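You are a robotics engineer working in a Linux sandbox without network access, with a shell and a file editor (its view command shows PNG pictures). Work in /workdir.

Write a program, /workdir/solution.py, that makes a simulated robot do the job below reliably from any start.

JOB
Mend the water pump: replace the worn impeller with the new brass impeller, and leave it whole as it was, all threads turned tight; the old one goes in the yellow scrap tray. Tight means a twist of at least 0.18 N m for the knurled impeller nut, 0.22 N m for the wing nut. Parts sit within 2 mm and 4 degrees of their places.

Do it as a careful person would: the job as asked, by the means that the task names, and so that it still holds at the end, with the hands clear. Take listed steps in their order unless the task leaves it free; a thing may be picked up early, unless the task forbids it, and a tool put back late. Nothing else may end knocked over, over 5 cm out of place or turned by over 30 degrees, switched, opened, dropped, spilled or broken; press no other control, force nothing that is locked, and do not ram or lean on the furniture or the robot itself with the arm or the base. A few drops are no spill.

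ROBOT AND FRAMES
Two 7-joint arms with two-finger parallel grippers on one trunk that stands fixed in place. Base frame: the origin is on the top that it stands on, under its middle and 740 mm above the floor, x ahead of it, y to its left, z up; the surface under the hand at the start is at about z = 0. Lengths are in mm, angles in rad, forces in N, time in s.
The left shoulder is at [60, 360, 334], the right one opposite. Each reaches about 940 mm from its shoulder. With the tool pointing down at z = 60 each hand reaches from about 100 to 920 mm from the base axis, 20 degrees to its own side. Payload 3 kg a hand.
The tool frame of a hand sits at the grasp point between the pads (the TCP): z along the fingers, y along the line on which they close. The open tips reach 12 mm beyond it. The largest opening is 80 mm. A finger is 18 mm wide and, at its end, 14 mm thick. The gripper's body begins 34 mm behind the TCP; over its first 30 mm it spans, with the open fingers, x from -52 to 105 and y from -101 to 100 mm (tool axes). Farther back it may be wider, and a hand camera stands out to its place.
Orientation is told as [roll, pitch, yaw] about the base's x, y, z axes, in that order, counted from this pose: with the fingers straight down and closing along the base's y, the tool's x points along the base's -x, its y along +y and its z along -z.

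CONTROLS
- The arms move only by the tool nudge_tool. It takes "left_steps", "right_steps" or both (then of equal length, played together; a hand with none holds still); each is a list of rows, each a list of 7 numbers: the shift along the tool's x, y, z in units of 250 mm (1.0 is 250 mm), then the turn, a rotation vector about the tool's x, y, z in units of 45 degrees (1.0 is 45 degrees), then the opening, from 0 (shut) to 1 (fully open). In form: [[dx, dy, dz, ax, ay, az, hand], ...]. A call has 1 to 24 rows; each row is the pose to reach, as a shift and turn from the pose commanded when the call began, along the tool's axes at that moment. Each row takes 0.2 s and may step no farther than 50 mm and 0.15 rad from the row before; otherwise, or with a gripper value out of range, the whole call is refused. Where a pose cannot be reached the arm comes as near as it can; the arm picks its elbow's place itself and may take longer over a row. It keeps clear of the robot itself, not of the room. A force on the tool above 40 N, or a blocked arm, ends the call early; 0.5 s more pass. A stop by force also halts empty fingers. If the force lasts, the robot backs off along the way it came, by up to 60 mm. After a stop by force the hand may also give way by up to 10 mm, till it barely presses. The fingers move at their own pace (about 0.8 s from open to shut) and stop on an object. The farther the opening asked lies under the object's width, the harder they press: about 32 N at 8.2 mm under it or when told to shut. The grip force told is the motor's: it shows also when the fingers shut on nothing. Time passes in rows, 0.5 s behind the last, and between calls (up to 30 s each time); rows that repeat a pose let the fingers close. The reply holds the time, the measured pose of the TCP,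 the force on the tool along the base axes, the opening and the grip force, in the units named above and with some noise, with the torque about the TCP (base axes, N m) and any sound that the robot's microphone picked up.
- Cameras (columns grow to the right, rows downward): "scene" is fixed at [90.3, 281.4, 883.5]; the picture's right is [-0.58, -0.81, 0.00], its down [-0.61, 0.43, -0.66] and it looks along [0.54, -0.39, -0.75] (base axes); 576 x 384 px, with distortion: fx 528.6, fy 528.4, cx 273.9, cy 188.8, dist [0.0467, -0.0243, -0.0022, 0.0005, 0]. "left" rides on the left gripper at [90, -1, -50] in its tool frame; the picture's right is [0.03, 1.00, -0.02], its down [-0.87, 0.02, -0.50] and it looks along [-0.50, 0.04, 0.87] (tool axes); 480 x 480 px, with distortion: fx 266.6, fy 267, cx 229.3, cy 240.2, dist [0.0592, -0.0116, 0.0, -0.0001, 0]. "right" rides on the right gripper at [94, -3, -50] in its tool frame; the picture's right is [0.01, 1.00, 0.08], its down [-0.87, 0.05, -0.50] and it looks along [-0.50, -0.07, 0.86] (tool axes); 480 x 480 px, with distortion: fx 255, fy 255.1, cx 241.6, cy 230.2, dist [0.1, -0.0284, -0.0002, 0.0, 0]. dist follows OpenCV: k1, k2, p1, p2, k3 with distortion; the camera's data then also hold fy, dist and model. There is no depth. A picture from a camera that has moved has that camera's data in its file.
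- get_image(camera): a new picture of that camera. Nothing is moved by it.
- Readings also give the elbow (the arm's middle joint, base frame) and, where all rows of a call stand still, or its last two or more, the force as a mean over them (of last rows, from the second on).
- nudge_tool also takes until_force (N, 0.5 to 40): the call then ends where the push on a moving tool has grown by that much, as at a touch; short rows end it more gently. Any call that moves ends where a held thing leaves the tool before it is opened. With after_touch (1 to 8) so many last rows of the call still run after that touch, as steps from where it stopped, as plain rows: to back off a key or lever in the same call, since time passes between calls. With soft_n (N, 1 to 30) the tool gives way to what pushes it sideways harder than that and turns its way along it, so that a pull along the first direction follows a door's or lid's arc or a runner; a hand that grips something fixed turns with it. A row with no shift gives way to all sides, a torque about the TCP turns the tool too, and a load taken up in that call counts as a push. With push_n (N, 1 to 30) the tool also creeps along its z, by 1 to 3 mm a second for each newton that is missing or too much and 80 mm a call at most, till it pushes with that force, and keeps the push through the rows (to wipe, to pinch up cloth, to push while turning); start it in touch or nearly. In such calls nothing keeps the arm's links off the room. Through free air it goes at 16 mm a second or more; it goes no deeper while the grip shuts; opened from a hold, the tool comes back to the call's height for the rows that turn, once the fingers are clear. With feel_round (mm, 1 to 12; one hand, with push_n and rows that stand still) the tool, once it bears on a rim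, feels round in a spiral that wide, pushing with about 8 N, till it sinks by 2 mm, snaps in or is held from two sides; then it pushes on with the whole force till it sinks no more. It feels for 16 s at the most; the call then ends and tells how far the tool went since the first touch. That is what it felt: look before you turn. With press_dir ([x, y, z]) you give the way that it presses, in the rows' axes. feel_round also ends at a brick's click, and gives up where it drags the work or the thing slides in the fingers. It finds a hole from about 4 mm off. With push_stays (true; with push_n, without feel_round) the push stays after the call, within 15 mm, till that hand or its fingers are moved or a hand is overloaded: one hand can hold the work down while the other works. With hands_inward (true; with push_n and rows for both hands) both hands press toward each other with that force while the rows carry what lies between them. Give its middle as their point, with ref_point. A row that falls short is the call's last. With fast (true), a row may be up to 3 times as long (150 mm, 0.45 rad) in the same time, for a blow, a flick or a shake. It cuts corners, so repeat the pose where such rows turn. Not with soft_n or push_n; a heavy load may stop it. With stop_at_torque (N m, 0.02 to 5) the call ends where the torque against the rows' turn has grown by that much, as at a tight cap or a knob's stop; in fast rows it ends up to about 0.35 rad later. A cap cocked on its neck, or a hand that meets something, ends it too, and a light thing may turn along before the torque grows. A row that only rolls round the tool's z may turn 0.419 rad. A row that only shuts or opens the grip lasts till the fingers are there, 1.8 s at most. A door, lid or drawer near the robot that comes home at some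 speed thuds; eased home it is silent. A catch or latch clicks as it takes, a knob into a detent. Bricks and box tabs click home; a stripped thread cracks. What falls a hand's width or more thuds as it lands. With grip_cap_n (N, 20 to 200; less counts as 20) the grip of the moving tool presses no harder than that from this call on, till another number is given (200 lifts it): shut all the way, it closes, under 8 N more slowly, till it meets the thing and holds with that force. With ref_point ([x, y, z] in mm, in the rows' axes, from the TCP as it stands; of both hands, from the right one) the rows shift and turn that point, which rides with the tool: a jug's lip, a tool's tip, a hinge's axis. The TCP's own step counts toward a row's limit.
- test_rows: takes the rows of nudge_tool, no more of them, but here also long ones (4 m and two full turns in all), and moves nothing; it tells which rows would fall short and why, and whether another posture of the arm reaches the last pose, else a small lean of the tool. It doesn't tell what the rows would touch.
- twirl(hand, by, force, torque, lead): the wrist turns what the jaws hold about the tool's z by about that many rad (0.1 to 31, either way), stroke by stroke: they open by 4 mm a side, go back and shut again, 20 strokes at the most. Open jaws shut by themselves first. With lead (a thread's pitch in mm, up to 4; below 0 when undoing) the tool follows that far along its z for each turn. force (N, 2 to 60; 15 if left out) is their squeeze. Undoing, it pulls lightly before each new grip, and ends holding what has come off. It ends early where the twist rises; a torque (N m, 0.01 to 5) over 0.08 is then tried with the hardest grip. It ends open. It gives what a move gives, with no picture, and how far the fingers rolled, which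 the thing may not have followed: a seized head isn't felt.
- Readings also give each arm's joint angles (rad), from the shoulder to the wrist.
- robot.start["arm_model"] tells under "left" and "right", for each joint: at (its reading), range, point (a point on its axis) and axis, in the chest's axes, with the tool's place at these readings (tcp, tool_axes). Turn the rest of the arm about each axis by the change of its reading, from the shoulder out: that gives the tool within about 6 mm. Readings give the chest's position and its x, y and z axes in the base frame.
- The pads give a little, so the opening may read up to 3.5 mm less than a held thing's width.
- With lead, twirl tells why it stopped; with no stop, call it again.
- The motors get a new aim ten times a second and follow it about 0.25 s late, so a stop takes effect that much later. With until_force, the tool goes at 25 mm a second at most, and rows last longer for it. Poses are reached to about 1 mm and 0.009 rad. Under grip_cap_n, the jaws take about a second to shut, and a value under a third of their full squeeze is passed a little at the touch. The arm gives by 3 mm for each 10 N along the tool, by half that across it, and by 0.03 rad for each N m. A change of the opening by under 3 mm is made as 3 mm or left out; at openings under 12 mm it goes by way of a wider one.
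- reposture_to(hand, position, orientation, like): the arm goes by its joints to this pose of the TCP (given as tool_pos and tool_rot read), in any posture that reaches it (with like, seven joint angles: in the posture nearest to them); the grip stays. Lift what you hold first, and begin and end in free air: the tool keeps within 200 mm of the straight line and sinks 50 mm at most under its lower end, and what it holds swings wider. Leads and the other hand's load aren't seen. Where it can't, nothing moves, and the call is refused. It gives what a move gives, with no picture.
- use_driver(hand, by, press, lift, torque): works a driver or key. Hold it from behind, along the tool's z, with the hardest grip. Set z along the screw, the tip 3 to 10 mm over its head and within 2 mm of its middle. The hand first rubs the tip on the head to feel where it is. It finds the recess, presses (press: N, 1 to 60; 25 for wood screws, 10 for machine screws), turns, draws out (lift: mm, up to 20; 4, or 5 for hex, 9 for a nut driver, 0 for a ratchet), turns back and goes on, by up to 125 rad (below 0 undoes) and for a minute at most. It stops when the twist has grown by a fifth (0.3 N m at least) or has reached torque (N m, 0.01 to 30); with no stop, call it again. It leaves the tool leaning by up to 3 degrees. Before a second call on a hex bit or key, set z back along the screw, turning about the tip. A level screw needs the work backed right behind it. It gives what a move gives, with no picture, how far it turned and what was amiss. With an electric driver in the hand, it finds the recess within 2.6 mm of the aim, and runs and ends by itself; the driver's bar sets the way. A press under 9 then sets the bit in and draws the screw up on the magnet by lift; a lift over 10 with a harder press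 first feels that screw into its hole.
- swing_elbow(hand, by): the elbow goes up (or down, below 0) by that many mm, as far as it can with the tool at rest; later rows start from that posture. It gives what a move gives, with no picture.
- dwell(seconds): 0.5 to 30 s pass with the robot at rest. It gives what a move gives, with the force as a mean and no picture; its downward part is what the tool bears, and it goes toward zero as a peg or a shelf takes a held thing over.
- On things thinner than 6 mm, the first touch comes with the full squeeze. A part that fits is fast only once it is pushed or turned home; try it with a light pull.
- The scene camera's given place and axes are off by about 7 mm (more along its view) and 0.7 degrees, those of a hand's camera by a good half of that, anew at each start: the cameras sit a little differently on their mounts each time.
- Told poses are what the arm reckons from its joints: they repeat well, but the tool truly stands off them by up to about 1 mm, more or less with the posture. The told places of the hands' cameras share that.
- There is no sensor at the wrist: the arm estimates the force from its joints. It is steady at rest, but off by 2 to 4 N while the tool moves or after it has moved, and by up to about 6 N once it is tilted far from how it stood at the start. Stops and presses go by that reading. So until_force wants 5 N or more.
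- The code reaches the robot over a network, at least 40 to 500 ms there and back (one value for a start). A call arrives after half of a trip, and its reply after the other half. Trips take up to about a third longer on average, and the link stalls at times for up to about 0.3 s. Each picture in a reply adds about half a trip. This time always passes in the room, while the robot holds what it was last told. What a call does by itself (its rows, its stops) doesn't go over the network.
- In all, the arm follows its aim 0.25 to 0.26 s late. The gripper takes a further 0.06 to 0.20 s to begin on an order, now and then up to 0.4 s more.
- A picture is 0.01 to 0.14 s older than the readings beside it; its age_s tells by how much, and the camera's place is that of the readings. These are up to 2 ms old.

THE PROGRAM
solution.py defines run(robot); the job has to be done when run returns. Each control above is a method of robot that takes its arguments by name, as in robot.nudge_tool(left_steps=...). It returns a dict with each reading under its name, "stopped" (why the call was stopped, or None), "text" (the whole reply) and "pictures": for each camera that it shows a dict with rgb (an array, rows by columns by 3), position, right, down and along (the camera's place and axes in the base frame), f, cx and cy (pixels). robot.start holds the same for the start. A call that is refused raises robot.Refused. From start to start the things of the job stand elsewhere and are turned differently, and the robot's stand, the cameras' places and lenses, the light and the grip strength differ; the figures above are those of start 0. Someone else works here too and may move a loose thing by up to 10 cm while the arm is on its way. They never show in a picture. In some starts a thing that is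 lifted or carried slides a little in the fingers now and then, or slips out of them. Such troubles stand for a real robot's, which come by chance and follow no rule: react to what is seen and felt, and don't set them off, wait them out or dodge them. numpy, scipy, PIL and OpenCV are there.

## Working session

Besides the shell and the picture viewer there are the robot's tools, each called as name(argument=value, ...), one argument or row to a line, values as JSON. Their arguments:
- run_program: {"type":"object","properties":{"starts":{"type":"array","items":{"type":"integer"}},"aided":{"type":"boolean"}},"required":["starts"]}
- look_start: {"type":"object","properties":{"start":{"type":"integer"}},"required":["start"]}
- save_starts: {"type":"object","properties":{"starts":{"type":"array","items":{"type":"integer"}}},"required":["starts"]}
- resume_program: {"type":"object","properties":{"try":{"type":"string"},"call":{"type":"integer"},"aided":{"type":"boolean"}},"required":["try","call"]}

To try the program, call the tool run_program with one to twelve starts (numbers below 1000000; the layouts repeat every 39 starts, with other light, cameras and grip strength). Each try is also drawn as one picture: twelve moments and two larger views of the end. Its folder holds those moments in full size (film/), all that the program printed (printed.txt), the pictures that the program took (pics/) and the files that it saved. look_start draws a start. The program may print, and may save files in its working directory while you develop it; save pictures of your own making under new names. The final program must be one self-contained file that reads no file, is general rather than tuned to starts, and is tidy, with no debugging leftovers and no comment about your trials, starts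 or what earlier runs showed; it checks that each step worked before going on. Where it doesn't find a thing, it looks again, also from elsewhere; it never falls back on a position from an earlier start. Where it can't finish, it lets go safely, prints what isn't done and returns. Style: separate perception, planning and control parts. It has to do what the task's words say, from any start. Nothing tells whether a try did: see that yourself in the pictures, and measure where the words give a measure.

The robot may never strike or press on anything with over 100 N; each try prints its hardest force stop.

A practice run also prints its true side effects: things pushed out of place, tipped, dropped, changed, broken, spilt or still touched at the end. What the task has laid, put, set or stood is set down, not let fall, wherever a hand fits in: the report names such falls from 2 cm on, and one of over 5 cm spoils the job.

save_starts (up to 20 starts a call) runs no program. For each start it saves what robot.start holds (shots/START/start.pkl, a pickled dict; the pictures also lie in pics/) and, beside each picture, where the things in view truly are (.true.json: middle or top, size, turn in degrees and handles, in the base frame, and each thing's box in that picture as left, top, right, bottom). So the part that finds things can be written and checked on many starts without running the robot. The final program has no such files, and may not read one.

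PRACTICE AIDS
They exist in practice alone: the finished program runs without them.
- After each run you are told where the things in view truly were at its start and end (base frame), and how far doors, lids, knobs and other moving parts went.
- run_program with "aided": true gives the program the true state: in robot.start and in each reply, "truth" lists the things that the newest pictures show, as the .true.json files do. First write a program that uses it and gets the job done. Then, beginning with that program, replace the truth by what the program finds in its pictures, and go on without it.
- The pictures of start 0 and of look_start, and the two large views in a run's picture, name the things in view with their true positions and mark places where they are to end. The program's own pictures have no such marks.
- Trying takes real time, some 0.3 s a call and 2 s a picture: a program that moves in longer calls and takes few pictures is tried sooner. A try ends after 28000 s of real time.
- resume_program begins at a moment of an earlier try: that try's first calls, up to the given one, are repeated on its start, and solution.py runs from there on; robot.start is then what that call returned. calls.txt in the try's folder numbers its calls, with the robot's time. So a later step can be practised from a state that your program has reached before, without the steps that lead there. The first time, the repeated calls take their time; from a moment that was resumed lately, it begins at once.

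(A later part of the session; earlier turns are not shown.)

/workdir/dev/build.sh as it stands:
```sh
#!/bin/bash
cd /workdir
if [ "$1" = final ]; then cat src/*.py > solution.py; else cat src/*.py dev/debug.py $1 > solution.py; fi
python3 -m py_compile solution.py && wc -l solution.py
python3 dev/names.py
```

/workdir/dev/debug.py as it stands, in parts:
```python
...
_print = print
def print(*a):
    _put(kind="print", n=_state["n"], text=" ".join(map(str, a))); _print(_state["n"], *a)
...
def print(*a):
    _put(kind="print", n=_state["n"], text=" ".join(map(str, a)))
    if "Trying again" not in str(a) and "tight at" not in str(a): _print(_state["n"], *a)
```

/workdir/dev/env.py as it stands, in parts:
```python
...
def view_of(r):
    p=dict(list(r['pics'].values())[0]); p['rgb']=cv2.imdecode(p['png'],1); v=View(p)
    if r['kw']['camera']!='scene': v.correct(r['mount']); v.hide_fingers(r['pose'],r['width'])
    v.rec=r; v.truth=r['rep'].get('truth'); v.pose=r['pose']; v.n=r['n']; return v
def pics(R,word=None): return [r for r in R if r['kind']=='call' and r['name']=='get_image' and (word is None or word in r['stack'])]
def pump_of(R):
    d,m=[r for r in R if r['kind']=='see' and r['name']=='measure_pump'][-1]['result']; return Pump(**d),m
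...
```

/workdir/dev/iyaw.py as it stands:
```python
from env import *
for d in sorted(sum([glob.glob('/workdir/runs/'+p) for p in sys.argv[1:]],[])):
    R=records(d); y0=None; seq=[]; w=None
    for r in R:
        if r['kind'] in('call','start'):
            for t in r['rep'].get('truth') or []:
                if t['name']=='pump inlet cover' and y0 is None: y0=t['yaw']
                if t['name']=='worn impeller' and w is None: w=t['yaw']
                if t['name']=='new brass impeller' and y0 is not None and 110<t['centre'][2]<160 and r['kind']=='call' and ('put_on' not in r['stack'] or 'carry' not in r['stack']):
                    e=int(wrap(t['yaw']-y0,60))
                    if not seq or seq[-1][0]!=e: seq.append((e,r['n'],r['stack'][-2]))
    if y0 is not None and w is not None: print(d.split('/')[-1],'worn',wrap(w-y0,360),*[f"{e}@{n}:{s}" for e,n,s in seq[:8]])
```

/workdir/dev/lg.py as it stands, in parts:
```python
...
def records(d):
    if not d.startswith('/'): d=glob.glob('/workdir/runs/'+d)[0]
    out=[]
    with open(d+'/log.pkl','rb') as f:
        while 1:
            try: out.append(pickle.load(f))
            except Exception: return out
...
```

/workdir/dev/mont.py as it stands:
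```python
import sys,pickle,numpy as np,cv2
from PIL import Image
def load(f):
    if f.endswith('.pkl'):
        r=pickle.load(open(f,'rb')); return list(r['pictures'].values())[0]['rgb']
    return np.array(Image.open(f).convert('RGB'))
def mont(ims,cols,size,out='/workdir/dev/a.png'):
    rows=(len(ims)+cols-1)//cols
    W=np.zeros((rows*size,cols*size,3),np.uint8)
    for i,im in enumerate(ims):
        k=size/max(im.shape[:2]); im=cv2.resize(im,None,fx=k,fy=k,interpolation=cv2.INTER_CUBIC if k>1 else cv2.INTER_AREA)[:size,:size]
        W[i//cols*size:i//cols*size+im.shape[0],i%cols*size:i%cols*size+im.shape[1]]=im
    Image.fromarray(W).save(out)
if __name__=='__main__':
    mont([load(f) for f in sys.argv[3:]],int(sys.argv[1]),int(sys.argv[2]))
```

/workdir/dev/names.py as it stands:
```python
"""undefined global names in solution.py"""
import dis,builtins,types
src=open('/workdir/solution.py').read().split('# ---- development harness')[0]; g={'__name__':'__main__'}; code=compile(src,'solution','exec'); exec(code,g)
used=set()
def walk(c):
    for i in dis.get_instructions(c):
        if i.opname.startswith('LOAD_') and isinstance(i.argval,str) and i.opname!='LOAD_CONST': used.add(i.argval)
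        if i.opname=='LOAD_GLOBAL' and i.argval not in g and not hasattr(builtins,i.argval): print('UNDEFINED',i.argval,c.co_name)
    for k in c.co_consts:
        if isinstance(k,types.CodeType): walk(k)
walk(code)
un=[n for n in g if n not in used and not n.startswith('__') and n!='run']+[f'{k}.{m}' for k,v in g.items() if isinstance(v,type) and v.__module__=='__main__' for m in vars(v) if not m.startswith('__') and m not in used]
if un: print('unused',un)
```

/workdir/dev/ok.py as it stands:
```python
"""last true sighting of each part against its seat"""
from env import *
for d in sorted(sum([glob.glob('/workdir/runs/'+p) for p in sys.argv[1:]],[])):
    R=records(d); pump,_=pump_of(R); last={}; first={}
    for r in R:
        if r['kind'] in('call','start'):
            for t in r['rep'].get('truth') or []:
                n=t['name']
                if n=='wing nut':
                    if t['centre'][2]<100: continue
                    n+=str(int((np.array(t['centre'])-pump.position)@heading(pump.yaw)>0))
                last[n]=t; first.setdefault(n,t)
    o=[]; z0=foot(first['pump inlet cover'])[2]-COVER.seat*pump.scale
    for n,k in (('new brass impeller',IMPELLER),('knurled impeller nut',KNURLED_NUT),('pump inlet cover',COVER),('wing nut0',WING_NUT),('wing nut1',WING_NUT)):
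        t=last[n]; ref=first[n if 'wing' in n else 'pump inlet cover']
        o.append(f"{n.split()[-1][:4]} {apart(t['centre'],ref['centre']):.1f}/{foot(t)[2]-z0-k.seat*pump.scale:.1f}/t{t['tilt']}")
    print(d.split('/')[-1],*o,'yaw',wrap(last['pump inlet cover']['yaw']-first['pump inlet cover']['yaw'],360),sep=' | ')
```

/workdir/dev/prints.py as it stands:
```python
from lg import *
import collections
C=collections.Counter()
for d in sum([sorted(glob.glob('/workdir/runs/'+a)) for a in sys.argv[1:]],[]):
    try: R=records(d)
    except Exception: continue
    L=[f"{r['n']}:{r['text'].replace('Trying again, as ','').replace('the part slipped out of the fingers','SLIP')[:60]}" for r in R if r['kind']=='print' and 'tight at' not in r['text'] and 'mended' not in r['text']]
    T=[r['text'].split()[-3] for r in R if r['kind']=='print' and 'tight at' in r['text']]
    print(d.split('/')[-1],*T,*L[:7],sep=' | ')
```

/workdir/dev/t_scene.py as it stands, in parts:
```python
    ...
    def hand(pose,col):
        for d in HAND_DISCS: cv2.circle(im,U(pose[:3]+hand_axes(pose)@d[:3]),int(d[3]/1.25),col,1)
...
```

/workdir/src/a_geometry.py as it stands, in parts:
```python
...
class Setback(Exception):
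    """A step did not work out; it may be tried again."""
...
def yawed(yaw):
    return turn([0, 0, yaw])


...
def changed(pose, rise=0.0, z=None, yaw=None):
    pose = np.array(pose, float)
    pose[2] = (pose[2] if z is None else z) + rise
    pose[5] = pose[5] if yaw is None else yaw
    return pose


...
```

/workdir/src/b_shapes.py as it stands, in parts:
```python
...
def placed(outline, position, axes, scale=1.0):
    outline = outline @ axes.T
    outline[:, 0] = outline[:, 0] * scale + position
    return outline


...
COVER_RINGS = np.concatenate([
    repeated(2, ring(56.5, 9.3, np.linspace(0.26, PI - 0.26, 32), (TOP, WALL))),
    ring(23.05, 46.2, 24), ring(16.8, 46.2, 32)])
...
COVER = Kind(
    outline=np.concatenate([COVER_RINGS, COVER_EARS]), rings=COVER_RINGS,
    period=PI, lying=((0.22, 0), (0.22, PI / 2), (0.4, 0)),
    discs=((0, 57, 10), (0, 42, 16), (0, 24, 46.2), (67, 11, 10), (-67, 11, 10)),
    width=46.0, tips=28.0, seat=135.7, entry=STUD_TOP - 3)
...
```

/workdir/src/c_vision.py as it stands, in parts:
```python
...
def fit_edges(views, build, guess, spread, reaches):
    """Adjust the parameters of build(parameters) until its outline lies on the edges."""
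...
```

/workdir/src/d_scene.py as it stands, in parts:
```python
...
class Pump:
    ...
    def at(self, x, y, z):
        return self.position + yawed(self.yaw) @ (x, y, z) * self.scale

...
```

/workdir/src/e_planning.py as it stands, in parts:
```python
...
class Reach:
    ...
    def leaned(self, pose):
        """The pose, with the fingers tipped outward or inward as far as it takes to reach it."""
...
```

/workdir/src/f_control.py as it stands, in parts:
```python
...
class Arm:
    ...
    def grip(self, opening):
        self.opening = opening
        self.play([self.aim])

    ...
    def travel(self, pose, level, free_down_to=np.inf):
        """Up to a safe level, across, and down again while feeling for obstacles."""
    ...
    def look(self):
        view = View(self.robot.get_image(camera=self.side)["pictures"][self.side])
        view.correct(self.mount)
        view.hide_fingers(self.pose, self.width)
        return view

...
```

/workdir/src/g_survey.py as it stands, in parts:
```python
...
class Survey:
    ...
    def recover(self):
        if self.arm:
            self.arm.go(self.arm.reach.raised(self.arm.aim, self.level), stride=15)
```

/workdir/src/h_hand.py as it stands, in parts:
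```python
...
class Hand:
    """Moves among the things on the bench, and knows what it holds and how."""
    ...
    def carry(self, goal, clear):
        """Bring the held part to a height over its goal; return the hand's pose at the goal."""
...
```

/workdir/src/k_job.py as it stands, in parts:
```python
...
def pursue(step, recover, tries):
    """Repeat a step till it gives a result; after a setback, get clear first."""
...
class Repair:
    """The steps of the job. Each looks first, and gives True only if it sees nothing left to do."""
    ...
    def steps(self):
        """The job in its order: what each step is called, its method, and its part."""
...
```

```bash
cd /workdir/dev && python3 ok.py '046*'; python3 prints.py '046*'; python3 iyaw.py '046*'
```

```text
046_start134 | impe 0.0/0.6/t0 | nut 0.0/0.0/t0 | cove 1.4/0.0/t0 | nut0 0.0/0.3/t0 | nut1 0.0/0.3/t0 | yaw | -1.0
046_start135 | impe 0.0/0.0/t0 | nut 0.0/-0.3/t0 | cove 1.0/0.0/t0 | nut0 0.0/-0.3/t0 | nut1 0.0/-0.3/t0 | yaw | 0.0
046_start136 | impe 0.0/-0.5/t0 | nut 0.0/-0.8/t0 | cove 0.0/0.0/t0 | nut0 0.0/-0.7/t0 | nut1 0.0/-0.7/t0 | yaw | 0.0
046_start138 | impe 1.0/0.1/t0 | nut 0.0/-0.4/t0 | cove 1.0/0.0/t0 | nut0 0.0/-0.1/t0 | nut1 0.0/-0.1/t0 | yaw | 0.0
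046_start139 | impe 0.0/0.2/t0 | nut 0.0/-0.5/t0 | cove 0.0/0.0/t0 | nut0 0.0/-0.5/t0 | nut1 0.0/-0.5/t0 | yaw | 0.0
046_start141 | impe 1.4/0.1/t0 | nut 0.0/-0.4/t0 | cove 1.0/0.0/t0 | nut0 0.0/-0.1/t0 | nut1 0.0/-0.1/t0 | yaw | 0.0
046_start142 | impe 1.0/-0.4/t0 | nut 0.0/-0.9/t0 | cove 0.0/0.0/t0 | nut0 0.0/-0.4/t0 | nut1 0.0/-0.4/t0 | yaw | 0.0
046_start143 | impe 1.0/0.1/t0 | nut 0.0/-0.4/t0 | cove 1.0/0.0/t0 | nut0 0.0/-0.8/t0 | nut1 0.0/-0.8/t0 | yaw | 0.0
046_start145 | impe 1.0/0.0/t0 | nut 0.0/-0.4/t0 | cove 1.0/0.0/t0 | nut0 0.0/-0.0/t0 | nut1 0.0/-0.0/t0 | yaw | 0.0
046_start146 | impe 1.0/0.1/t0 | nut 0.0/-0.4/t0 | cove 0.0/0.0/t0 | nut0 0.0/0.2/t0 | nut1 0.0/0.2/t0 | yaw | 0.0
046_start147 | impe 1.0/0.0/t0 | nut 0.0/-0.3/t0 | cove 1.4/0.0/t0 | nut0 0.0/-0.0/t0 | nut1 0.0/-0.0/t0 | yaw | 0.0
046_start148 | impe 0.0/0.6/t0 | nut 0.0/0.1/t0 | cove 0.0/0.0/t0 | nut0 0.0/-0.4/t0 | nut1 0.0/-0.4/t0 | yaw | 0.0
046_start134 | 0.49 | 0.80 | 0.80
046_start135 | 0.46 | 0.73 | 0.65
046_start136 | 0.35 | 0.65 | 0.64
046_start138 | 0.48 | 0.80 | 0.84
046_start139 | 0.36 | 0.84 | 0.84
046_start141 | 0.48 | 0.95 | 0.81
046_start142 | 0.52 | 0.75 | 0.62
046_start143 | 0.52 | 0.78 | 0.83
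046_start145 | 0.43 | 0.75 | 0.70
046_start146 | 0.38 | 0.82 | 0.95
046_start147 | 0.57 | 0.91 | 0.55
046_start148 | 0.26 | 0.78 | 1.12
046_start134 worn 0.0 0@446:put_on
046_start135 worn 0.0 -12@445:put_on 0@476:put_on
046_start136 worn 0.0 0@508:put_on
046_start138 worn 0.0 0@508:put_on
046_start139 worn 0.0 -11@401:put_on 0@429:put_on
046_start141 worn 0.0 0@502:put_on
046_start142 worn 0.0 -11@484:put_on 0@511:put_on
046_start143 worn 0.0 -11@486:put_on 0@513:put_on
046_start145 worn 0.0 0@434:put_on
046_start146 worn 0.0 0@401:put_on
046_start147 worn 0.0 -8@463:put_on 0@488:put_on
046_start148 worn 0.0 -12@429:put_on -1@460:put_on
```

```bash
cd /workdir/dev && cat > coff.py <<'E'
from env import *
for d in sorted(sum([glob.glob('/workdir/runs/'+p) for p in sys.argv[1:]],[])):
    R=records(d); pump,m=pump_of(R); P=pics(R); F=[]
    for r in R:
        if r['kind']=='see' and r['stack'][-1]=='see_on_pump' and r['result'][1]['name'] in ('first wing nut','second wing nut','cover'):
            V=[view_of(q) for q in [q for q in P if q['n']<=r['n']][-2:]]
            b=lambda v: placed(COVER_RINGS,pump.at(0,0,COVER.seat)+[v[0],v[1],0],yawed(pump.yaw),pump.scale)
            F.append((r['result'][1]['name'][0],fit_edges(V,b,[0,0],[2,2],(5,4,3,2,1.5,1.5))@yawed(pump.yaw)[:2,:2],'fit' in r['stack']))
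    base={}
    for n,f,late in F: base.setdefault(n,f)
    print(d.split('/')[-1],'s%.2f'%pump.scale,*[f"{n}{f-base[n]}" for n,f,late in F if late],'|%.2f'%np.linalg.norm(F[-1][1]-base[F[-1][0]]))
E
python3 coff.py '044*' '045*' '046*'
```

```text
044_start101 s1.01 c[-0.16 -0.2 ] f[-0.35 -0.53] f[-0.24 -0.26] s[-0.06 -0.51] s[-0.03 -0.38] |0.38
044_start116 s1.06 c[-0.47  0.31] f[-0.82  0.47] f[-0.59  0.4 ] s[-0.55  0.28] s[-0.65  0.36] |0.74
044_start149 s1.01 c[ 0.32 -0.45] f[ 0.3  -0.71] f[ 0.31 -0.86] s[ 0.23 -0.69] s[ 0.31 -0.73] |0.80
044_start41 s0.99 c[0.57 0.42] f[0.53 0.68] f[0.5  0.75] f[0.59 0.61] s[0.53 0.8 ] s[0.35 0.65] |0.74
044_start45 s1.14 c[0.1  0.52] f[0.21 0.65] f[0.03 0.62] s[-0.29  0.39] s[0.06 0.3 ] |0.30
044_start50 s1.14 c[0.49 0.17] f[0.65 0.3 ] f[0.62 0.19] s[0.57 0.48] s[0.49 0.43] |0.65
044_start53 s1.13 c[ 0.23 -0.32] f[ 0.68 -0.25] f[ 0.74 -0.2 ] s[0.26 0.05] s[ 0.45 -0.06] |0.45
044_start59 s0.98 c[ 0.68 -0.03] f[ 0.45 -0.04] f[ 0.15 -0.02] s[0.84 0.38] s[0.71 0.11] |0.72
044_start66 s1.01 c[-0.65 -0.28] f[-0.32 -0.33] f[-0.23 -0.39] s[-0.35 -0.43] s[-0.05 -0.45] |0.45
044_start73 s1.06 c[0.31 0.58] f[0.65 0.56] f[0.45 0.46] s[0.57 0.63] s[0.54 0.51] |0.74
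044_start76 s1.09 c[ 0.17 -0.04] f[ 0.13 -0.02] f[0.   0.05] s[0.59 0.07] s[0.44 0.05] |0.44
044_start94 s1.10 c[-0.2   0.84] f[-0.45  0.78] f[-0.64  0.7 ] s[-0.37  0.67] s[-0.65  0.62] |0.90
045_start117 s1.00 c[ 0.52 -0.61] f[ 0.31 -0.52] f[ 0.31 -0.53] s[ 0.35 -0.77] s[ 0.29 -0.98] |1.02
045_start118 s1.14 c[ 0.61 -0.22] f[ 0.36 -0.31] f[ 0.36 -0.34] s[ 0.39 -0.16] s[ 0.35 -0.43] |0.56
045_start120 s1.04 c[ 0.29 -0.16] f[-0.02 -0.24] f[ 0.39 -0.18] s[ 0.25 -0.2 ] s[ 0.38 -0.3 ] |0.48
045_start121 s1.11 c[-0.57  0.71] f[-0.35  0.63] f[-0.27  0.81] s[-0.38  0.83] s[-0.31  0.68] |0.75
045_start122 s1.11 c[-0.1   0.25] f[0.05 0.12] f[ 0.09 -0.2 ] s[0.15 0.59] s[0.03 0.36] |0.36
045_start124 s1.12 c[ 0.16 -0.  ] f[-0.07 -0.07] f[ 0.13 -0.11] s[ 0.05 -0.17] s[0.12 0.  ] |0.12
045_start125 s1.09 c[0.57 0.82] f[0.12 0.99] f[0.38 0.77] s[0.2  0.92] s[0.25 0.88] |0.91
045_start126 s1.09 c[0.32 0.39] f[0.62 0.45] f[0.53 0.36] s[0.75 0.38] s[0.8  0.37] |0.88
045_start127 s1.00 c[ 0.24 -0.02] f[ 0.41 -0.04] f[ 0.15 -0.22] s[ 0.22 -0.2 ] s[ 0.37 -0.12] |0.39
045_start129 s1.03 c[ 0.45 -0.34] f[ 0.71 -0.6 ] f[ 0.53 -0.45] s[ 0.08 -0.37] s[ 0.49 -0.61] |0.78
045_start130 s1.13 c[0.02 0.67] f[-0.09  0.54] f[0.05 0.67] s[-0.19  0.65] s[0.09 0.59] s[-0.    0.55] |0.55
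045_start132 s1.12 c[ 0.08 -0.49] f[-0.06 -0.27] f[-0.27 -0.25] s[-0.23 -0.63] s[-0.23 -0.63] |0.67
046_start134 s1.03 c[0.59 0.03] f[0.72 0.06] f[0.58 0.04] s[0.61 0.05] s[0.82 0.17] |0.84
046_start135 s0.98 c[0.73 0.16] f[0.54 0.16] f[0.73 0.02] s[ 0.82 -0.26] s[ 0.59 -0.13] |0.61
046_start136 s1.02 c[ 0.4  -0.39] f[ 0.41 -0.21] f[ 0.36 -0.29] s[ 0.08 -0.22] s[ 0.33 -0.28] |0.43
046_start138 s1.06 c[ 0.36 -0.2 ] f[0.31 0.08] f[0.29 0.03] s[0.09 0.01] s[-0.01 -0.17] |0.18
046_start139 s1.00 c[ 0.42 -0.44] f[-0.   -0.33] f[-0.04 -0.19] s[ 0.18 -0.23] s[ 0.29 -0.18] |0.34
046_start141 s1.06 c[0.86 0.04] f[ 0.68 -0.09] f[ 0.57 -0.09] s[ 0.55 -0.02] s[ 0.6 -0. ] |0.60
046_start142 s1.10 c[-0.05  0.18] f[-0.1  0.3] f[0.2  0.15] s[-0.28  0.24] s[-0.16  0.26] |0.30
046_start143 s1.13 c[0.14 0.35] f[-0.03  0.61] f[-0.11  0.51] s[-0.42  0.71] s[-0.28  0.62] |0.69
046_start145 s1.06 c[0.32 0.45] f[0.8  0.43] f[0.48 0.34] s[0.52 0.55] s[0.56 0.56] |0.80
046_start146 s1.14 c[-0.5   0.04] f[-0.09 -0.13] f[-0.07 -0.  ] s[-0.42 -0.14] s[-0.48 -0.03] |0.48
046_start147 s1.05 c[ 0.32 -0.43] f[ 0.47 -0.55] f[ 0.11 -0.5 ] s[ 0.14 -0.32] s[ 0.34 -0.41] |0.53
046_start148 s1.10 c[ 0.5  -0.55] f[ 0.61 -0.46] f[ 0.41 -0.23] s[ 0.32 -0.58] s[ 0.51 -0.64] |0.82
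```

```bash
cd /workdir/dev && cat > x_drop.py <<'E'

def _exp(self):
    st=self.arm.robot.start
    rng=np.random.default_rng(int(abs(st['left_tool_pos'][0])*10)+int(st['pictures']['left']['f']*100))
    done=set(); carry=Hand.carry
    def dropping(self,goal,clear):
        part=self.held
        if part.name in done: return carry(self,goal,clear)
        done.add(part.name); arm=self.arm
        share=rng.choice([rng.uniform(0,.15),rng.uniform(.15,1),rng.uniform(.8,1)]) if part.kind.thread else rng.choice([rng.uniform(0,.04),rng.uniform(.6,1)])
        p=changed(arm.aim,z=self.plan.level+max(0,self.hold.position[2]-25)); p[:2]+=share*(goal.position[:2]-p[:2])
        if share>.6 and part.kind.thread: p[3:5]=rng.normal(size=2)*.15
        arm.travel(arm.reach.leaned(p),p[2])
        arm.grip(arm.width+8); _print(part.name[:6],'drop at %.2f'%share,end=' ')
        raise Setback('dropped')
    Hand.carry=dropping
    for _,m,part in self.steps()[:5]:
        try: pursue(partial(m,part),self.hand.recover,tries=10); _print('ok',end='; ')
        except GiveUp as e:
            print('  FAIL',e); self.hand.recover()
            if part.kind is COVER: return
    self.seeker.look(self.plan.pump.position,420,0,0.5)
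Repair.run=_exp
E
cd .. && dev/build.sh dev/x_drop.py
```

```text
2103 solution.py
```

run_program(
  starts=[3,6,13,23,27,30,34,38,2,8,20,33],
  aided=true,
)

```text
start 3: the program ran to its end; ended at 1909 s after 826 calls; force stops 0; side effects: wp old was dropped, not set down; picture: runs/047_start3/film.png
truly, at the start (base frame, mm): new brass impeller middle [769.0, 87.0, 6.0], turned -75.0 degrees; pump inlet cover middle [719.0, -71.0, 158.0], turned -168.0 degrees; knurled impeller nut middle [719.0, -71.0, 159.0], turned -59.0 degrees; wing nut middle [787.0, -56.0, 156.0], turned 120.0 degrees; wing nut middle [651.0, -86.0, 155.0], turned -167.0 degrees; pan top [434.0, -82.0, -4.0], turned 149.0 degrees; leaflet middle [798.0, -276.0, 119.0], turned -174.0 degrees; yellow scrap tray middle [434.0, -82.0, 7.0], turned 149.0 degrees
truly, at the end (base frame, mm): new brass impeller middle [769.0, 87.0, 6.0], turned -75.0 degrees; pump inlet cover middle [469.0, -271.0, 17.0], turned -167.0 degrees; knurled impeller nut middle [345.0, -11.0, 2.0], turned 82.0 degrees; wing nut middle [455.0, 62.0, 3.0], turned 99.0 degrees; wing nut middle [579.0, 48.0, 3.0], turned -148.0 degrees; worn impeller middle [435.0, -80.0, 10.0], turned -135.0 degrees; pan top [434.0, -82.0, -4.0], turned 149.0 degrees; leaflet middle [798.0, -276.0, 119.0], turned -174.0 degrees; yellow scrap tray middle [434.0, -82.0, 7.0], turned 149.0 degrees
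first  drop at 0.81 ok; second drop at 0.15 ok; cover drop at 0.01 ok; knurle drop at 0.05 ok; worn i drop at 0.01 ok;

start 6: the program ran to its end; ended at 2776 s after 1076 calls; force stops 0; side effects: wp wing1 on the floor; wp old was dropped, not set down; picture: runs/047_start6/film.png
truly, at the start (base frame, mm): new brass impeller middle [457.0, 12.0, 7.0], turned 57.0 degrees; pump inlet cover middle [705.0, -71.0, 172.0], turned -173.0 degrees; knurled impeller nut middle [705.0, -71.0, 173.0], turned 7.0 degrees; wing nut middle [781.0, -62.0, 170.0], turned -42.0 degrees; wing nut middle [630.0, -80.0, 168.0], turned -173.0 degrees; pan top [418.0, -178.0, -4.0], turned -173.0 degrees
truly, at the end (base frame, mm): new brass impeller middle [458.0, 12.0, 7.0], turned 57.0 degrees; pump inlet cover middle [323.0, 39.0, 18.0], turned -169.0 degrees; knurled impeller nut middle [647.0, -123.0, 13.0], turned 117.0 degrees; wing nut middle [555.0, 59.0, 3.0], turned -163.0 degrees; worn impeller middle [393.0, -147.0, 24.0], turned -114.0 degrees; pan top [418.0, -178.0, -4.0], turned -173.0 degrees; leaflet middle [813.0, -331.0, 130.0], turned -168.0 degrees; yellow scrap tray middle [418.0, -178.0, 6.0], turned -173.0 degrees
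first  drop at 0.08 273   FAIL the first wing nut was not found
second drop at 0.80 ok; cover drop at 0.79 ok; knurle drop at 0.22 972   FAIL the knurled nut was not found
worn i drop at 0.00 1071   FAIL the worn impeller was not found

start 13: the program ran to its end; ended at 1724 s after 637 calls; force stops 0; side effects: wp cover on the floor; picture: runs/047_start13/film.png
truly, at the start (base frame, mm): new brass impeller middle [661.0, 7.0, 6.0], turned -18.0 degrees; pump inlet cover middle [681.0, -153.0, 170.0], turned -178.0 degrees; knurled impeller nut middle [681.0, -153.0, 170.0], turned -178.0 degrees; wing nut middle [757.0, -151.0, 166.0], turned -178.0 degrees; wing nut middle [606.0, -155.0, 167.0], turned 114.0 degrees; pan top [398.0, -169.0, -5.0], turned -165.0 degrees; leaflet middle [606.0, -432.0, 134.0], turned -179.0 degrees; yellow scrap tray middle [398.0, -169.0, 6.0], turned -165.0 degrees
truly, at the end (base frame, mm): new brass impeller middle [660.0, 10.0, 6.0], turned -18.0 degrees; pump inlet cover middle [325.0, 428.0, -723.0], turned -54.0 degrees; knurled impeller nut middle [681.0, -153.0, 170.0], turned -178.0 degrees; wing nut middle [438.0, 30.0, 2.0], turned -132.0 degrees; wing nut middle [518.0, 9.0, 2.0], turned -84.0 degrees; worn impeller middle [681.0, -153.0, 144.0], turned -178.0 degrees; pan top [398.0, -169.0, -5.0], turned -165.0 degrees; yellow scrap tray middle [398.0, -169.0, 6.0], turned -165.0 degrees
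first  drop at 0.86 ok; second drop at 0.02 ok; cover drop at 0.04 635   FAIL the cover was not found

start 23: the program ran to its end; ended at 2400 s after 937 calls; force stops 0; side effects: wp old was dropped, not set down; picture: runs/047_start23/film.png
truly, at the start (base frame, mm): new brass impeller middle [577.0, 289.0, 3.0], turned 83.0 degrees; pump inlet cover middle [768.0, 231.0, 152.0], turned -150.0 degrees; knurled impeller nut middle [768.0, 231.0, 151.0], turned -150.0 degrees; wing nut middle [827.0, 265.0, 149.0], turned -95.0 degrees; wing nut middle [709.0, 197.0, 149.0], turned -161.0 degrees; pan top [616.0, 116.0, -6.0], turned -65.0 degrees
truly, at the end (base frame, mm): new brass impeller middle [577.0, 292.0, 3.0], turned 83.0 degrees; pump inlet cover middle [456.0, 214.0, 14.0], turned -146.0 degrees; knurled impeller nut middle [649.0, 343.0, 0.0], turned 91.0 degrees; wing nut middle [426.0, 47.0, 0.0], turned 97.0 degrees; wing nut middle [788.0, 410.0, 0.0], turned -70.0 degrees; worn impeller middle [623.0, 96.0, 7.0], turned -105.0 degrees; pan top [622.0, 96.0, -6.0], turned -67.0 degrees; yellow scrap tray middle [622.0, 96.0, 5.0], turned -67.0 degrees
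first  drop at 0.13 ok; second drop at 0.10 ok; cover drop at 0.62 ok; knurle drop at 0.05 ok; worn i drop at 0.95 ok;

start 27: the program ran to its end; ended at 2748 s after 1124 calls; force stops 0; side effects: wp old was dropped, not set down; picture: runs/047_start27/film.png
truly, at the start (base frame, mm): new brass impeller middle [565.0, 377.0, 4.0], turned 121.0 degrees; pump inlet cover middle [754.0, 374.0, 150.0], turned -144.0 degrees; knurled impeller nut middle [754.0, 374.0, 150.0], turned -144.0 degrees; wing nut middle [808.0, 414.0, 148.0], turned 175.0 degrees; wing nut middle [700.0, 334.0, 147.0], turned 9.0 degrees; pan top [506.0, 223.0, -6.0], turned -128.0 degrees
truly, at the end (base frame, mm): new brass impeller middle [565.0, 377.0, 4.0], turned 122.0 degrees; pump inlet cover middle [784.0, 564.0, 14.0], turned -143.0 degrees; knurled impeller nut middle [491.0, 65.0, 0.0], turned -88.0 degrees; wing nut middle [744.0, 456.0, 10.0], turned -170.0 degrees; wing nut middle [581.0, 403.0, 3.0], turned 70.0 degrees; worn impeller middle [509.0, 223.0, 8.0], turned -105.0 degrees; pan top [506.0, 223.0, -6.0], turned -128.0 degrees
first  drop at 0.05 428   FAIL the arm met something
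second drop at 0.41 595   FAIL the hand cannot get at the second wing nut
cover drop at 0.01 ok; knurle drop at 0.21 ok; worn i drop at 0.87 ok;

start 30: the program ran to its end; ended at 2039 s after 933 calls; force stops 0; side effects: wp old was dropped, not set down; picture: runs/047_start30/film.png
truly, at the start (base frame, mm): new brass impeller middle [553.0, 308.0, 13.0], turned -23.0 degrees; pump inlet cover middle [768.0, 289.0, 167.0], turned -149.0 degrees; knurled impeller nut middle [768.0, 289.0, 168.0], turned 74.0 degrees; wing nut middle [829.0, 325.0, 164.0], turned 29.0 degrees; wing nut middle [708.0, 252.0, 162.0], turned -149.0 degrees; pan top [531.0, 109.0, 3.0], turned -157.0 degrees; yellow scrap tray middle [531.0, 109.0, 13.0], turned -157.0 degrees
truly, at the end (base frame, mm): new brass impeller middle [553.0, 308.0, 13.0], turned -23.0 degrees; pump inlet cover middle [755.0, 472.0, 23.0], turned -151.0 degrees; knurled impeller nut middle [496.0, 42.0, 13.0], turned 40.0 degrees; wing nut middle [820.0, 352.0, 19.0], turned -177.0 degrees; wing nut middle [620.0, 385.0, 9.0], turned -32.0 degrees; worn impeller middle [529.0, 103.0, 17.0], turned -105.0 degrees; pan top [529.0, 105.0, 3.0], turned -159.0 degrees
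first  drop at 0.95 ok; second drop at 0.19 482   FAIL the second wing nut was not found
cover drop at 0.01 ok; knurle drop at 0.98 837   FAIL the hand cannot get at the knurled nut
worn i drop at 0.03 ok;

start 34: the program ran to its end; ended at 2025 s after 811 calls; force stops 0; side effects: wp old was dropped, not set down; picture: runs/047_start34/film.png
truly, at the start (base frame, mm): new brass impeller middle [521.0, 56.0, 9.0], turned -33.0 degrees; pump inlet cover middle [725.0, -21.0, 176.0], turned -171.0 degrees; knurled impeller nut middle [725.0, -21.0, 178.0], turned 79.0 degrees; wing nut middle [801.0, -10.0, 172.0], turned -171.0 degrees; wing nut middle [649.0, -33.0, 172.0], turned -171.0 degrees; pan top [432.0, -129.0, -2.0], turned -154.0 degrees; leaflet middle [815.0, -252.0, 136.0], turned -173.0 degrees
truly, at the end (base frame, mm): new brass impeller middle [520.0, 56.0, 9.0], turned -33.0 degrees; pump inlet cover middle [397.0, 86.0, 21.0], turned -137.0 degrees; knurled impeller nut middle [560.0, 131.0, 5.0], turned 140.0 degrees; wing nut middle [606.0, 114.0, 5.0], turned -24.0 degrees; wing nut middle [498.0, -442.0, 2.0], turned 21.0 degrees; worn impeller middle [431.0, -129.0, 13.0], turned -120.0 degrees; pan top [432.0, -129.0, -2.0], turned -154.0 degrees; leaflet middle [815.0, -252.0, 136.0], turned -173.0 degrees; yellow scrap tray middle [432.0, -129.0, 8.0], turned -154.0 degrees
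first  drop at 0.94 350   FAIL the first wing nut was not found
second drop at 0.11 ok; cover drop at 0.04 ok; knurle drop at 0.67 ok; worn i drop at 0.89 ok;

start 38: the program ran to its end; ended at 1340 s after 586 calls; force stops 0; side effects: wp old was dropped, not set down; picture: runs/047_start38/film.png
truly, at the start (base frame, mm): new brass impeller middle [388.0, -126.0, 12.0], turned -49.0 degrees; pump inlet cover middle [643.0, -246.0, 166.0], turned 175.0 degrees; knurled impeller nut middle [643.0, -246.0, 166.0], turned -73.0 degrees; wing nut middle [713.0, -252.0, 162.0], turned -69.0 degrees; wing nut middle [572.0, -240.0, 163.0], turned 141.0 degrees; pan top [336.0, -287.0, 2.0], turned 173.0 degrees; leaflet middle [698.0, -473.0, 132.0], turned 162.0 degrees; yellow scrap tray middle [336.0, -287.0, 12.0], turned 173.0 degrees
truly, at the end (base frame, mm): new brass impeller middle [388.0, -126.0, 12.0], turned -49.0 degrees; pump inlet cover middle [532.0, -87.0, 22.0], turned -15.0 degrees; knurled impeller nut middle [348.0, -62.0, 8.0], turned -45.0 degrees; wing nut middle [672.0, -85.0, 8.0], turned 143.0 degrees; wing nut middle [293.0, -86.0, 8.0], turned -45.0 degrees; worn impeller middle [354.0, -284.0, 16.0], turned 165.0 degrees; pan top [334.0, -288.0, 2.0], turned 173.0 degrees; leaflet middle [698.0, -473.0, 132.0], turned 162.0 degrees; yellow scrap tray middle [334.0, -288.0, 12.0], turned 173.0 degrees
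first  drop at 0.30 ok; second drop at 0.92 ok; cover drop at 0.02 ok; knurle drop at 0.49 ok; worn i drop at 0.91 ok;

start 2: the program ran to its end; ended at 2233 s after 1009 calls; force stops 0; side effects: none; picture: runs/047_start2/film.png
truly, at the start (base frame, mm): new brass impeller middle [663.0, 116.0, 3.0], turned 20.0 degrees; pump inlet cover middle [722.0, -37.0, 147.0], turned -172.0 degrees; knurled impeller nut middle [722.0, -37.0, 148.0], turned -99.0 degrees; wing nut middle [787.0, -28.0, 145.0], turned -142.0 degrees; wing nut middle [656.0, -46.0, 145.0], turned 37.0 degrees; pan top [437.0, -224.0, -6.0], turned -147.0 degrees; leaflet middle [856.0, -308.0, 116.0], turned -175.0 degrees
truly, at the end (base frame, mm): new brass impeller middle [663.0, 116.0, 3.0], turned 20.0 degrees; pump inlet cover middle [722.0, -37.0, 147.0], turned -172.0 degrees; knurled impeller nut middle [722.0, -37.0, 148.0], turned -99.0 degrees; wing nut middle [389.0, 55.0, -3.0], turned 163.0 degrees; wing nut middle [391.0, 59.0, 17.0], turned -13.0 degrees; pan top [436.0, -225.0, -6.0], turned -147.0 degrees; leaflet middle [853.0, -336.0, 116.0], turned -171.0 degrees
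first  drop at 0.81 271   FAIL the first wing nut was not found
second drop at 0.92 952   FAIL the second wing nut was not found
1006   FAIL the cover was not found

start 8: the program ran to its end; ended at 1469 s after 655 calls; force stops 0; side effects: wp old was dropped, not set down; picture: runs/047_start8/film.png
truly, at the start (base frame, mm): new brass impeller middle [471.0, 48.0, 11.0], turned -100.0 degrees; pump inlet cover middle [739.0, -4.0, 169.0], turned -170.0 degrees; knurled impeller nut middle [739.0, -4.0, 170.0], turned -100.0 degrees; wing nut middle [811.0, 9.0, 166.0], turned 138.0 degrees; wing nut middle [667.0, -17.0, 167.0], turned 91.0 degrees; pan top [552.0, -94.0, 0.0], turned -176.0 degrees; yellow scrap tray middle [552.0, -94.0, 12.0], turned -176.0 degrees
truly, at the end (base frame, mm): new brass impeller middle [471.0, 48.0, 11.0], turned -100.0 degrees; pump inlet cover middle [429.0, -275.0, 21.0], turned -170.0 degrees; knurled impeller nut middle [365.0, -58.0, 6.0], turned -55.0 degrees; wing nut middle [589.0, 106.0, 7.0], turned -67.0 degrees; wing nut middle [628.0, 13.0, 4.0], turned 99.0 degrees; worn impeller middle [554.0, -87.0, 15.0], turned 142.0 degrees; pan top [552.0, -85.0, 0.0], turned -177.0 degrees; yellow scrap tray middle [552.0, -85.0, 12.0], turned -177.0 degrees
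first  drop at 0.99 214   FAIL the hand cannot get at the first wing nut
second drop at 0.42 ok; cover drop at 0.81 ok; knurle drop at 0.13 ok; worn i drop at 0.84 ok;

start 20: the program ran to its end; ended at 1652 s after 763 calls; force stops 0; side effects: wp wing1 on the floor; wp old was dropped, not set down; picture: runs/047_start20/film.png
truly, at the start (base frame, mm): new brass impeller middle [463.0, -134.0, 10.0], turned 53.0 degrees; pump inlet cover middle [617.0, -260.0, 152.0], turned 179.0 degrees; knurled impeller nut middle [617.0, -260.0, 152.0], turned 179.0 degrees; wing nut middle [682.0, -261.0, 150.0], turned -108.0 degrees; wing nut middle [551.0, -258.0, 149.0], turned 179.0 degrees; pan top [324.0, -171.0, 1.0], turned 166.0 degrees; leaflet middle [527.0, -540.0, 131.0], turned 177.0 degrees
truly, at the end (base frame, mm): 
first  drop at 0.96 275   FAIL the first wing nut was not found
second drop at 0.83 ok; cover drop at 0.01 ok; knurle drop at 0.72 ok; worn i drop at 0.00 ok;

start 33: the program ran to its end; ended at 1514 s after 745 calls; force stops 0; side effects: wp old was dropped, not set down; picture: runs/047_start33/film.png
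truly, at the start (base frame, mm): new brass impeller middle [555.0, -108.0, 6.0], turned 144.0 degrees; pump inlet cover middle [624.0, -244.0, 155.0], turned 176.0 degrees; knurled impeller nut middle [624.0, -244.0, 155.0], turned 162.0 degrees; wing nut middle [692.0, -249.0, 151.0], turned 176.0 degrees; wing nut middle [556.0, -240.0, 151.0], turned 176.0 degrees; pan top [413.0, -267.0, -3.0], turned 29.0 degrees; leaflet middle [544.0, -525.0, 131.0], turned 175.0 degrees; yellow scrap tray middle [413.0, -267.0, 8.0], turned 29.0 degrees
truly, at the end (base frame, mm): new brass impeller middle [555.0, -108.0, 6.0], turned 144.0 degrees; pump inlet cover middle [345.0, -114.0, 16.0], turned 177.0 degrees; knurled impeller nut middle [475.0, -144.0, 2.0], turned -157.0 degrees; wing nut middle [724.0, -94.0, 3.0], turned 90.0 degrees; wing nut middle [636.0, -48.0, 3.0], turned 146.0 degrees; worn impeller middle [413.0, -268.0, 10.0], turned -135.0 degrees; pan top [414.0, -267.0, -3.0], turned 29.0 degrees; leaflet middle [544.0, -525.0, 131.0], turned 175.0 degrees; yellow scrap tray middle [414.0, -267.0, 8.0], turned 29.0 degrees
first  drop at 0.96 ok; second drop at 0.96 ok; cover drop at 0.03 ok; knurle drop at 0.59 ok; worn i drop at 0.01 ok;
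```

```bash
cd /workdir/dev && cat slips2.py | head -30; python3 slips2.py '03[3-9]*' '04[0-2]*' '04[4-6]*' 2>&1 | cut -c1-200 | tail -45
```

```text
from env import *
from lg import NAMES
for d in sorted(sum([glob.glob('/workdir/runs/'+p) for p in sys.argv[1:]],[])):
    R=records(d); C=[r for r in R if r['kind']=='call']
    for i,r in enumerate(C):
        if r['held'] and 'left the tool' in str(r['rep'].get('stopped')):
            s=r['side']; p=np.array(r['rep'][s+'_tool_pos'])
            t=None
            for q in C[i+3:i+12]:
                ts=[t for t in q['rep'].get('truth',[]) if t['name']==NAMES[r['held']]]
                if NAMES[r['held']]=='wing nut':
                    old=[t['centre'] for t in C[i-1]['rep'].get('truth',[]) if t['name']=='wing nut']
                    ts=[t for t in ts if t['centre'] not in old]
                if ts: t=ts[0]
            print(d[-11:],r['n'],r['held'][-9:],r['stack'][1],r['stack'][-1],'z %d'%p[2], t and 'went %d z %d tilt %d'%(apart(t['centre'],p),t['centre'][2],t['tilt']))
033_start12 197  wing nut park travel z 27 went 0 z 4 tilt 0
033_start13 414  impeller scrap take z 199 went 1 z 144 tilt 0
033_start21 427 urled nut park travel z 232 went 33 z 146 tilt 126
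033_start30 492 urled nut fit travel z 107 went 56 z 11 tilt 89
033_start33 460  impeller fit travel z 128 went 18 z 6 tilt 0
033_start33 610 cover fit travel z 123 went 3 z 16 tilt 0
/033_start6 377 urled nut park travel z 81 went 2 z 2 tilt 0
/033_start6 440  impeller scrap travel z 236 went 0 z 146 tilt 0
Traceback (most recent call last):
  File "/workdir/dev/slips2.py", line 4, in <module>
    R=records(d); C=[r for r in R if r['kind']=='call']
  File "/workdir/dev/lg.py", line 8, in records
    with open(d+'/log.pkl','rb') as f:
         ~~~~^^^^^^^^^^^^^^^^^^^
FileNotFoundError: [Errno 2] No such file or directory: '/workdir/runs/035_start32/log.pkl'
```

```bash
cd /workdir/dev && sed -i 's/^    R=records(d); C=\[r for r in R if r\[.kind.\]==.call.\]$/    try: R=records(d)\n    except Exception: continue\n    C=[r for r in R if r["kind"]=="call"]/' slips2.py && sed -i "s/if r\['held'\] and 'left the tool'/if r['held'] and 'recover' not in r['stack'] and 'left the tool'/" slips2.py && python3 slips2.py '02[0-9]*' '03[0-9]*' '04[0-2]*' '04[4-6]*' 2>&1 | cut -c1-200 | tail -70
```

```text
020_start12 281 urled nut set_down swing_to z 220 went 39 z 3 tilt 180
020_start17 359 urled nut put_on travel z 225 went 2 z 7 tilt 0
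025_start12 335 urled nut take command z 189 went 0 z 163 tilt 0
026_start27 177 cover set_down swing_to z 233 went 7 z 14 tilt 0
/026_start9 206 cover set_down swing_to z 245 went 944 z -725 tilt 0
027_start17 339 urled nut park travel z 222 went 8 z 7 tilt 0
027_start30 395 urled nut fit travel z 112 went 18 z 9 tilt 0
032_start33 332  wing nut park reach_to z 29 went 12 z 0 tilt 123
033_start12 197  wing nut park travel z 27 went 0 z 4 tilt 0
033_start13 414  impeller scrap take z 199 went 1 z 144 tilt 0
033_start21 427 urled nut park travel z 232 went 33 z 146 tilt 126
033_start30 492 urled nut fit travel z 107 went 56 z 11 tilt 89
033_start33 460  impeller fit travel z 128 went 18 z 6 tilt 0
033_start33 610 cover fit travel z 123 went 3 z 16 tilt 0
/033_start6 377 urled nut park travel z 81 went 2 z 2 tilt 0
/033_start6 440  impeller scrap travel z 236 went 0 z 146 tilt 0
038_start14 212 cover park cross z 264 went 53 z 24 tilt 0
038_start14 331 urled nut park cross z 244 went 25 z 9 tilt 180
038_start14 693  wing nut fit swing_to z 244 went 0 z 9 tilt 0
039_start22 589 cover fit travel z 119 went 6 z 16 tilt 0
039_start24 435 urled nut park travel z 47 went 1 z 4 tilt 0
039_start26 267 cover park take z 222 went 0 z 176 tilt 0
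040_start26 233  wing nut park travel z 239 went 0 z 179 tilt 0
040_start26 452 urled nut park take z 209 went 0 z 183 tilt 0
040_start27 89  wing nut park travel z 115 went 2 z 0 tilt 0
040_start27 636 cover fit travel z 119 went 4 z 14 tilt 0
040_start31 370  impeller scrap take z 195 went 1 z 145 tilt 0
042_start17 463 urled nut fit travel z 113 went 70 z 8 tilt 89
042_start38 367  impeller scrap travel z 227 went 0 z 142 tilt 0
042_start38 458 urled nut fit travel z 144 went 0 z 8 tilt 0
042_start38 713  wing nut fit travel z 208 went 91 z 6 tilt 90
042_start38 751  wing nut fit travel z 152 went 682 z -735 tilt 123
44_start101 437 urled nut park cross z 244 went 54 z 4 tilt 0
44_start149 182  wing nut park travel z 212 went 0 z 2 tilt 0
044_start66 158  wing nut park cross z 213 went 1 z 0 tilt 0
044_start66 508 urled nut fit travel z 167 went 3 z 0 tilt 0
044_start76 308 urled nut park travel z 89 went 18 z 8 tilt 0
044_start76 541 cover fit travel z 251 went 16 z 23 tilt 0
45_start126 197  wing nut park cross z 227 went 0 z 1 tilt 0
45_start126 235  wing nut park swing_to z 227 went 0 z 1 tilt 0
45_start126 709 cover fit travel z 142 went 2 z 15 tilt 0
```

```bash
cd /workdir/dev && python3 lg.py 047_start2 see,print | grep -v "SEE guess_lying\|measure_pump\|find_tray\|sight\|find_spare" | cut -c1-150 | awk 'NR<14 || NR>60' | head -90
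```

```text
24 SEE best_first standing brass impeller 0.57 [663.  115.5 -11. ] rise -120.7 err [ 0.  -0.5 -1.1] dyaw 0.7 tilt 0/0
24 SEE best_first standing brass impeller 0.14 [ 745.2 -269.   -11. ] rise -120.8 err [  82.2 -385.    -1.2] dyaw -13.5 tilt 0/0
24 SEE best_first standing brass impeller 0.12 [ 309.3 -261.1  -11.1] rise -120.8 err [-353.7 -377.1   -1.2] dyaw -11.7 tilt 0/0
24 SEE best_first standing brass impeller 0.22 [661.6 122.  -11. ] rise -120.8 err [-1.4  6.  -1.2] dyaw 24.2 tilt 0/0
24 SEE best_first standing brass impeller 0.14 [ 745.2 -269.   -11. ] rise -120.8 err [  82.2 -385.    -1.2] dyaw -13.5 tilt 0/0
24 SEE best_first standing brass impeller 0.10 [ 321.6 -286.1  -11. ] rise -120.8 err [-341.4 -402.1   -1.2] dyaw 27.5 tilt 0/0
29 SEE see_on_pump on_seat first wing nut 0.53 [656.  -46.8 134.2] rise 2.0 err [ 0.  -0.8 -0.9] dyaw -0.3 tilt 0/0
115 SEE see_on_pump on_seat first wing nut 0.58 [656.4 -47.1 138.5] rise 6.3 err [ 0.4 -0.1 -1.6] dyaw 0.0 tilt 0/0
127 PRINT Trying again, as dropped.
153 SEE inspect standing first wing nut 0.22 [ 501.4 -169.6  -11.1] rise -143.3 err [-2.6 -0.6 -3.2] dyaw -0.0 tilt 0/33
153 SEE inspect lying first wing nut 0.26 [ 497.  -174.7   -4.4] rise -136.6 err [-0.6 -0.7 -0.8] dyaw 9.1 tilt 55/33
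168 SEE inspect standing first wing nut 0.16 [ 353.7 -201.6   -7. ] rise -139.2 err [-150.3  -32.6    0.8] dyaw 28.8 tilt 0/33
168 SEE inspect lying first wing nut 0.18 [ 350.  -195.9   -1.7] rise -133.9 err [-148.2  -34.9   -3.1] dyaw 37.3 tilt 87/33
737 SEE inspect lying second wing nut 0.46 [401.3  93.2  -1.9] rise -134.1 err [ 0.6 -1.3 -0.4] dyaw -1.1 tilt 93/90
768 SEE inspect standing second wing nut 0.25 [641.  -44.7 -11.1] rise -143.3 err [252.  -99.7   1.8] dyaw -64.4 tilt 0/123
768 SEE inspect lying second wing nut 0.26 [643.  -68.9  -0.9] rise -133.1 err [ 247.3 -118.9   -3.1] dyaw 72.2 tilt 122/123
782 SEE inspect standing second wing nut 0.12 [389.4  58.4 -11.1] rise -143.3 err [0.4 3.4 1.8] dyaw 43.4 tilt 0/123
782 SEE inspect lying second wing nut 0.28 [391.5  60.4   2.7] rise -129.5 err [-0.1 -2.5  0.4] dyaw -1.9 tilt 122/123
794 SEE inspect standing second wing nut 0.16 [643.3   0.7 -11.1] rise -143.4 err [254.3 -54.3   1.7] dyaw -71.4 tilt 0/123
794 SEE inspect lying second wing nut 0.23 [631.5  23.9   0.5] rise -131.7 err [248.7 -40.5 -17.4] dyaw 68.6 tilt 95/3
815 SEE inspect standing second wing nut 0.10 [640.6  86.  -11.1] rise -143.4 err [249.6  27.  -18.3] dyaw -23.2 tilt 0/3
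815 SEE inspect lying second wing nut 0.31 [627.6 104.5  -0.7] rise -132.9 err [245.4  44.1 -21.8] dyaw -85.6 tilt 115/3
835 SEE inspect standing second wing nut 0.17 [792.6   7.8 -11. ] rise -143.3 err [401.6 -51.2 -18.2] dyaw -75.6 tilt 0/3
835 SEE inspect lying second wing nut 0.25 [785.5  31.5  -1.4] rise -133.6 err [388.4 -33.1 -23.8] dyaw -36.7 tilt 123/3
844 SEE inspect standing second wing nut 0.24 [651.2 -80.1 -11. ] rise -143.3 err [ 262.2 -135.1    1.8] dyaw -61.8 tilt 0/123
844 SEE inspect lying second wing nut 0.28 [647.2 -63.2   2.1] rise -130.1 err [ 267.9 -116.8    6.2] dyaw -67.4 tilt 83/123
864 SEE inspect standing second wing nut 0.26 [ 750.3 -230.3  -11.1] rise -143.4 err [ 361.3 -285.3    1.7] dyaw 22.2 tilt 0/123
864 SEE inspect lying second wing nut 0.30 [ 765.3 -233.2   10.9] rise -121.3 err [ 373.1 -295.4    8. ] dyaw -6.3 tilt 127/123
876 SEE inspect standing second wing nut 0.16 [ 708.6 -242.7  -11. ] rise -143.2 err [ 319.6 -297.7    1.9] dyaw 40.5 tilt 0/123
876 SEE inspect lying second wing nut 0.31 [ 698.6 -242.2    3. ] rise -129.2 err [ 315.9 -302.4    0.5] dyaw 65.0 tilt 124/123
888 SEE inspect standing second wing nut 0.20 [ 672.7 -230.8  -11. ] rise -143.2 err [ 283.7 -285.8    1.8] dyaw 21.5 tilt 0/123
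888 SEE inspect lying second wing nut 0.32 [ 657.7 -238.9   -1. ] rise -133.2 err [ 274.7 -299.    -4. ] dyaw 65.8 tilt 127/123
904 SEE inspect on_seat second wing nut 0.12 [787.3 -28.7 135.7] rise 3.5 err [396.3 -87.7 128.6] dyaw -7.8 tilt 0/3
904 SEE inspect lying second wing nut 0.16 [664.9 -19.7 156.8] rise 24.5 err [278.7 -87.3 139.7] dyaw 41.8 tilt 90/3
910 PRINT Trying again, as the arm met something.
952 PRINT   FAIL the second wing nut was not found
958 SEE see_on_pump on_seat cover 0.00 [721.7 -37.8 121.8] rise -1.0 err [-0.3 -0.8 -2.4] dyaw 90.0 tilt 0/0
1006 PRINT   FAIL the cover was not found
```

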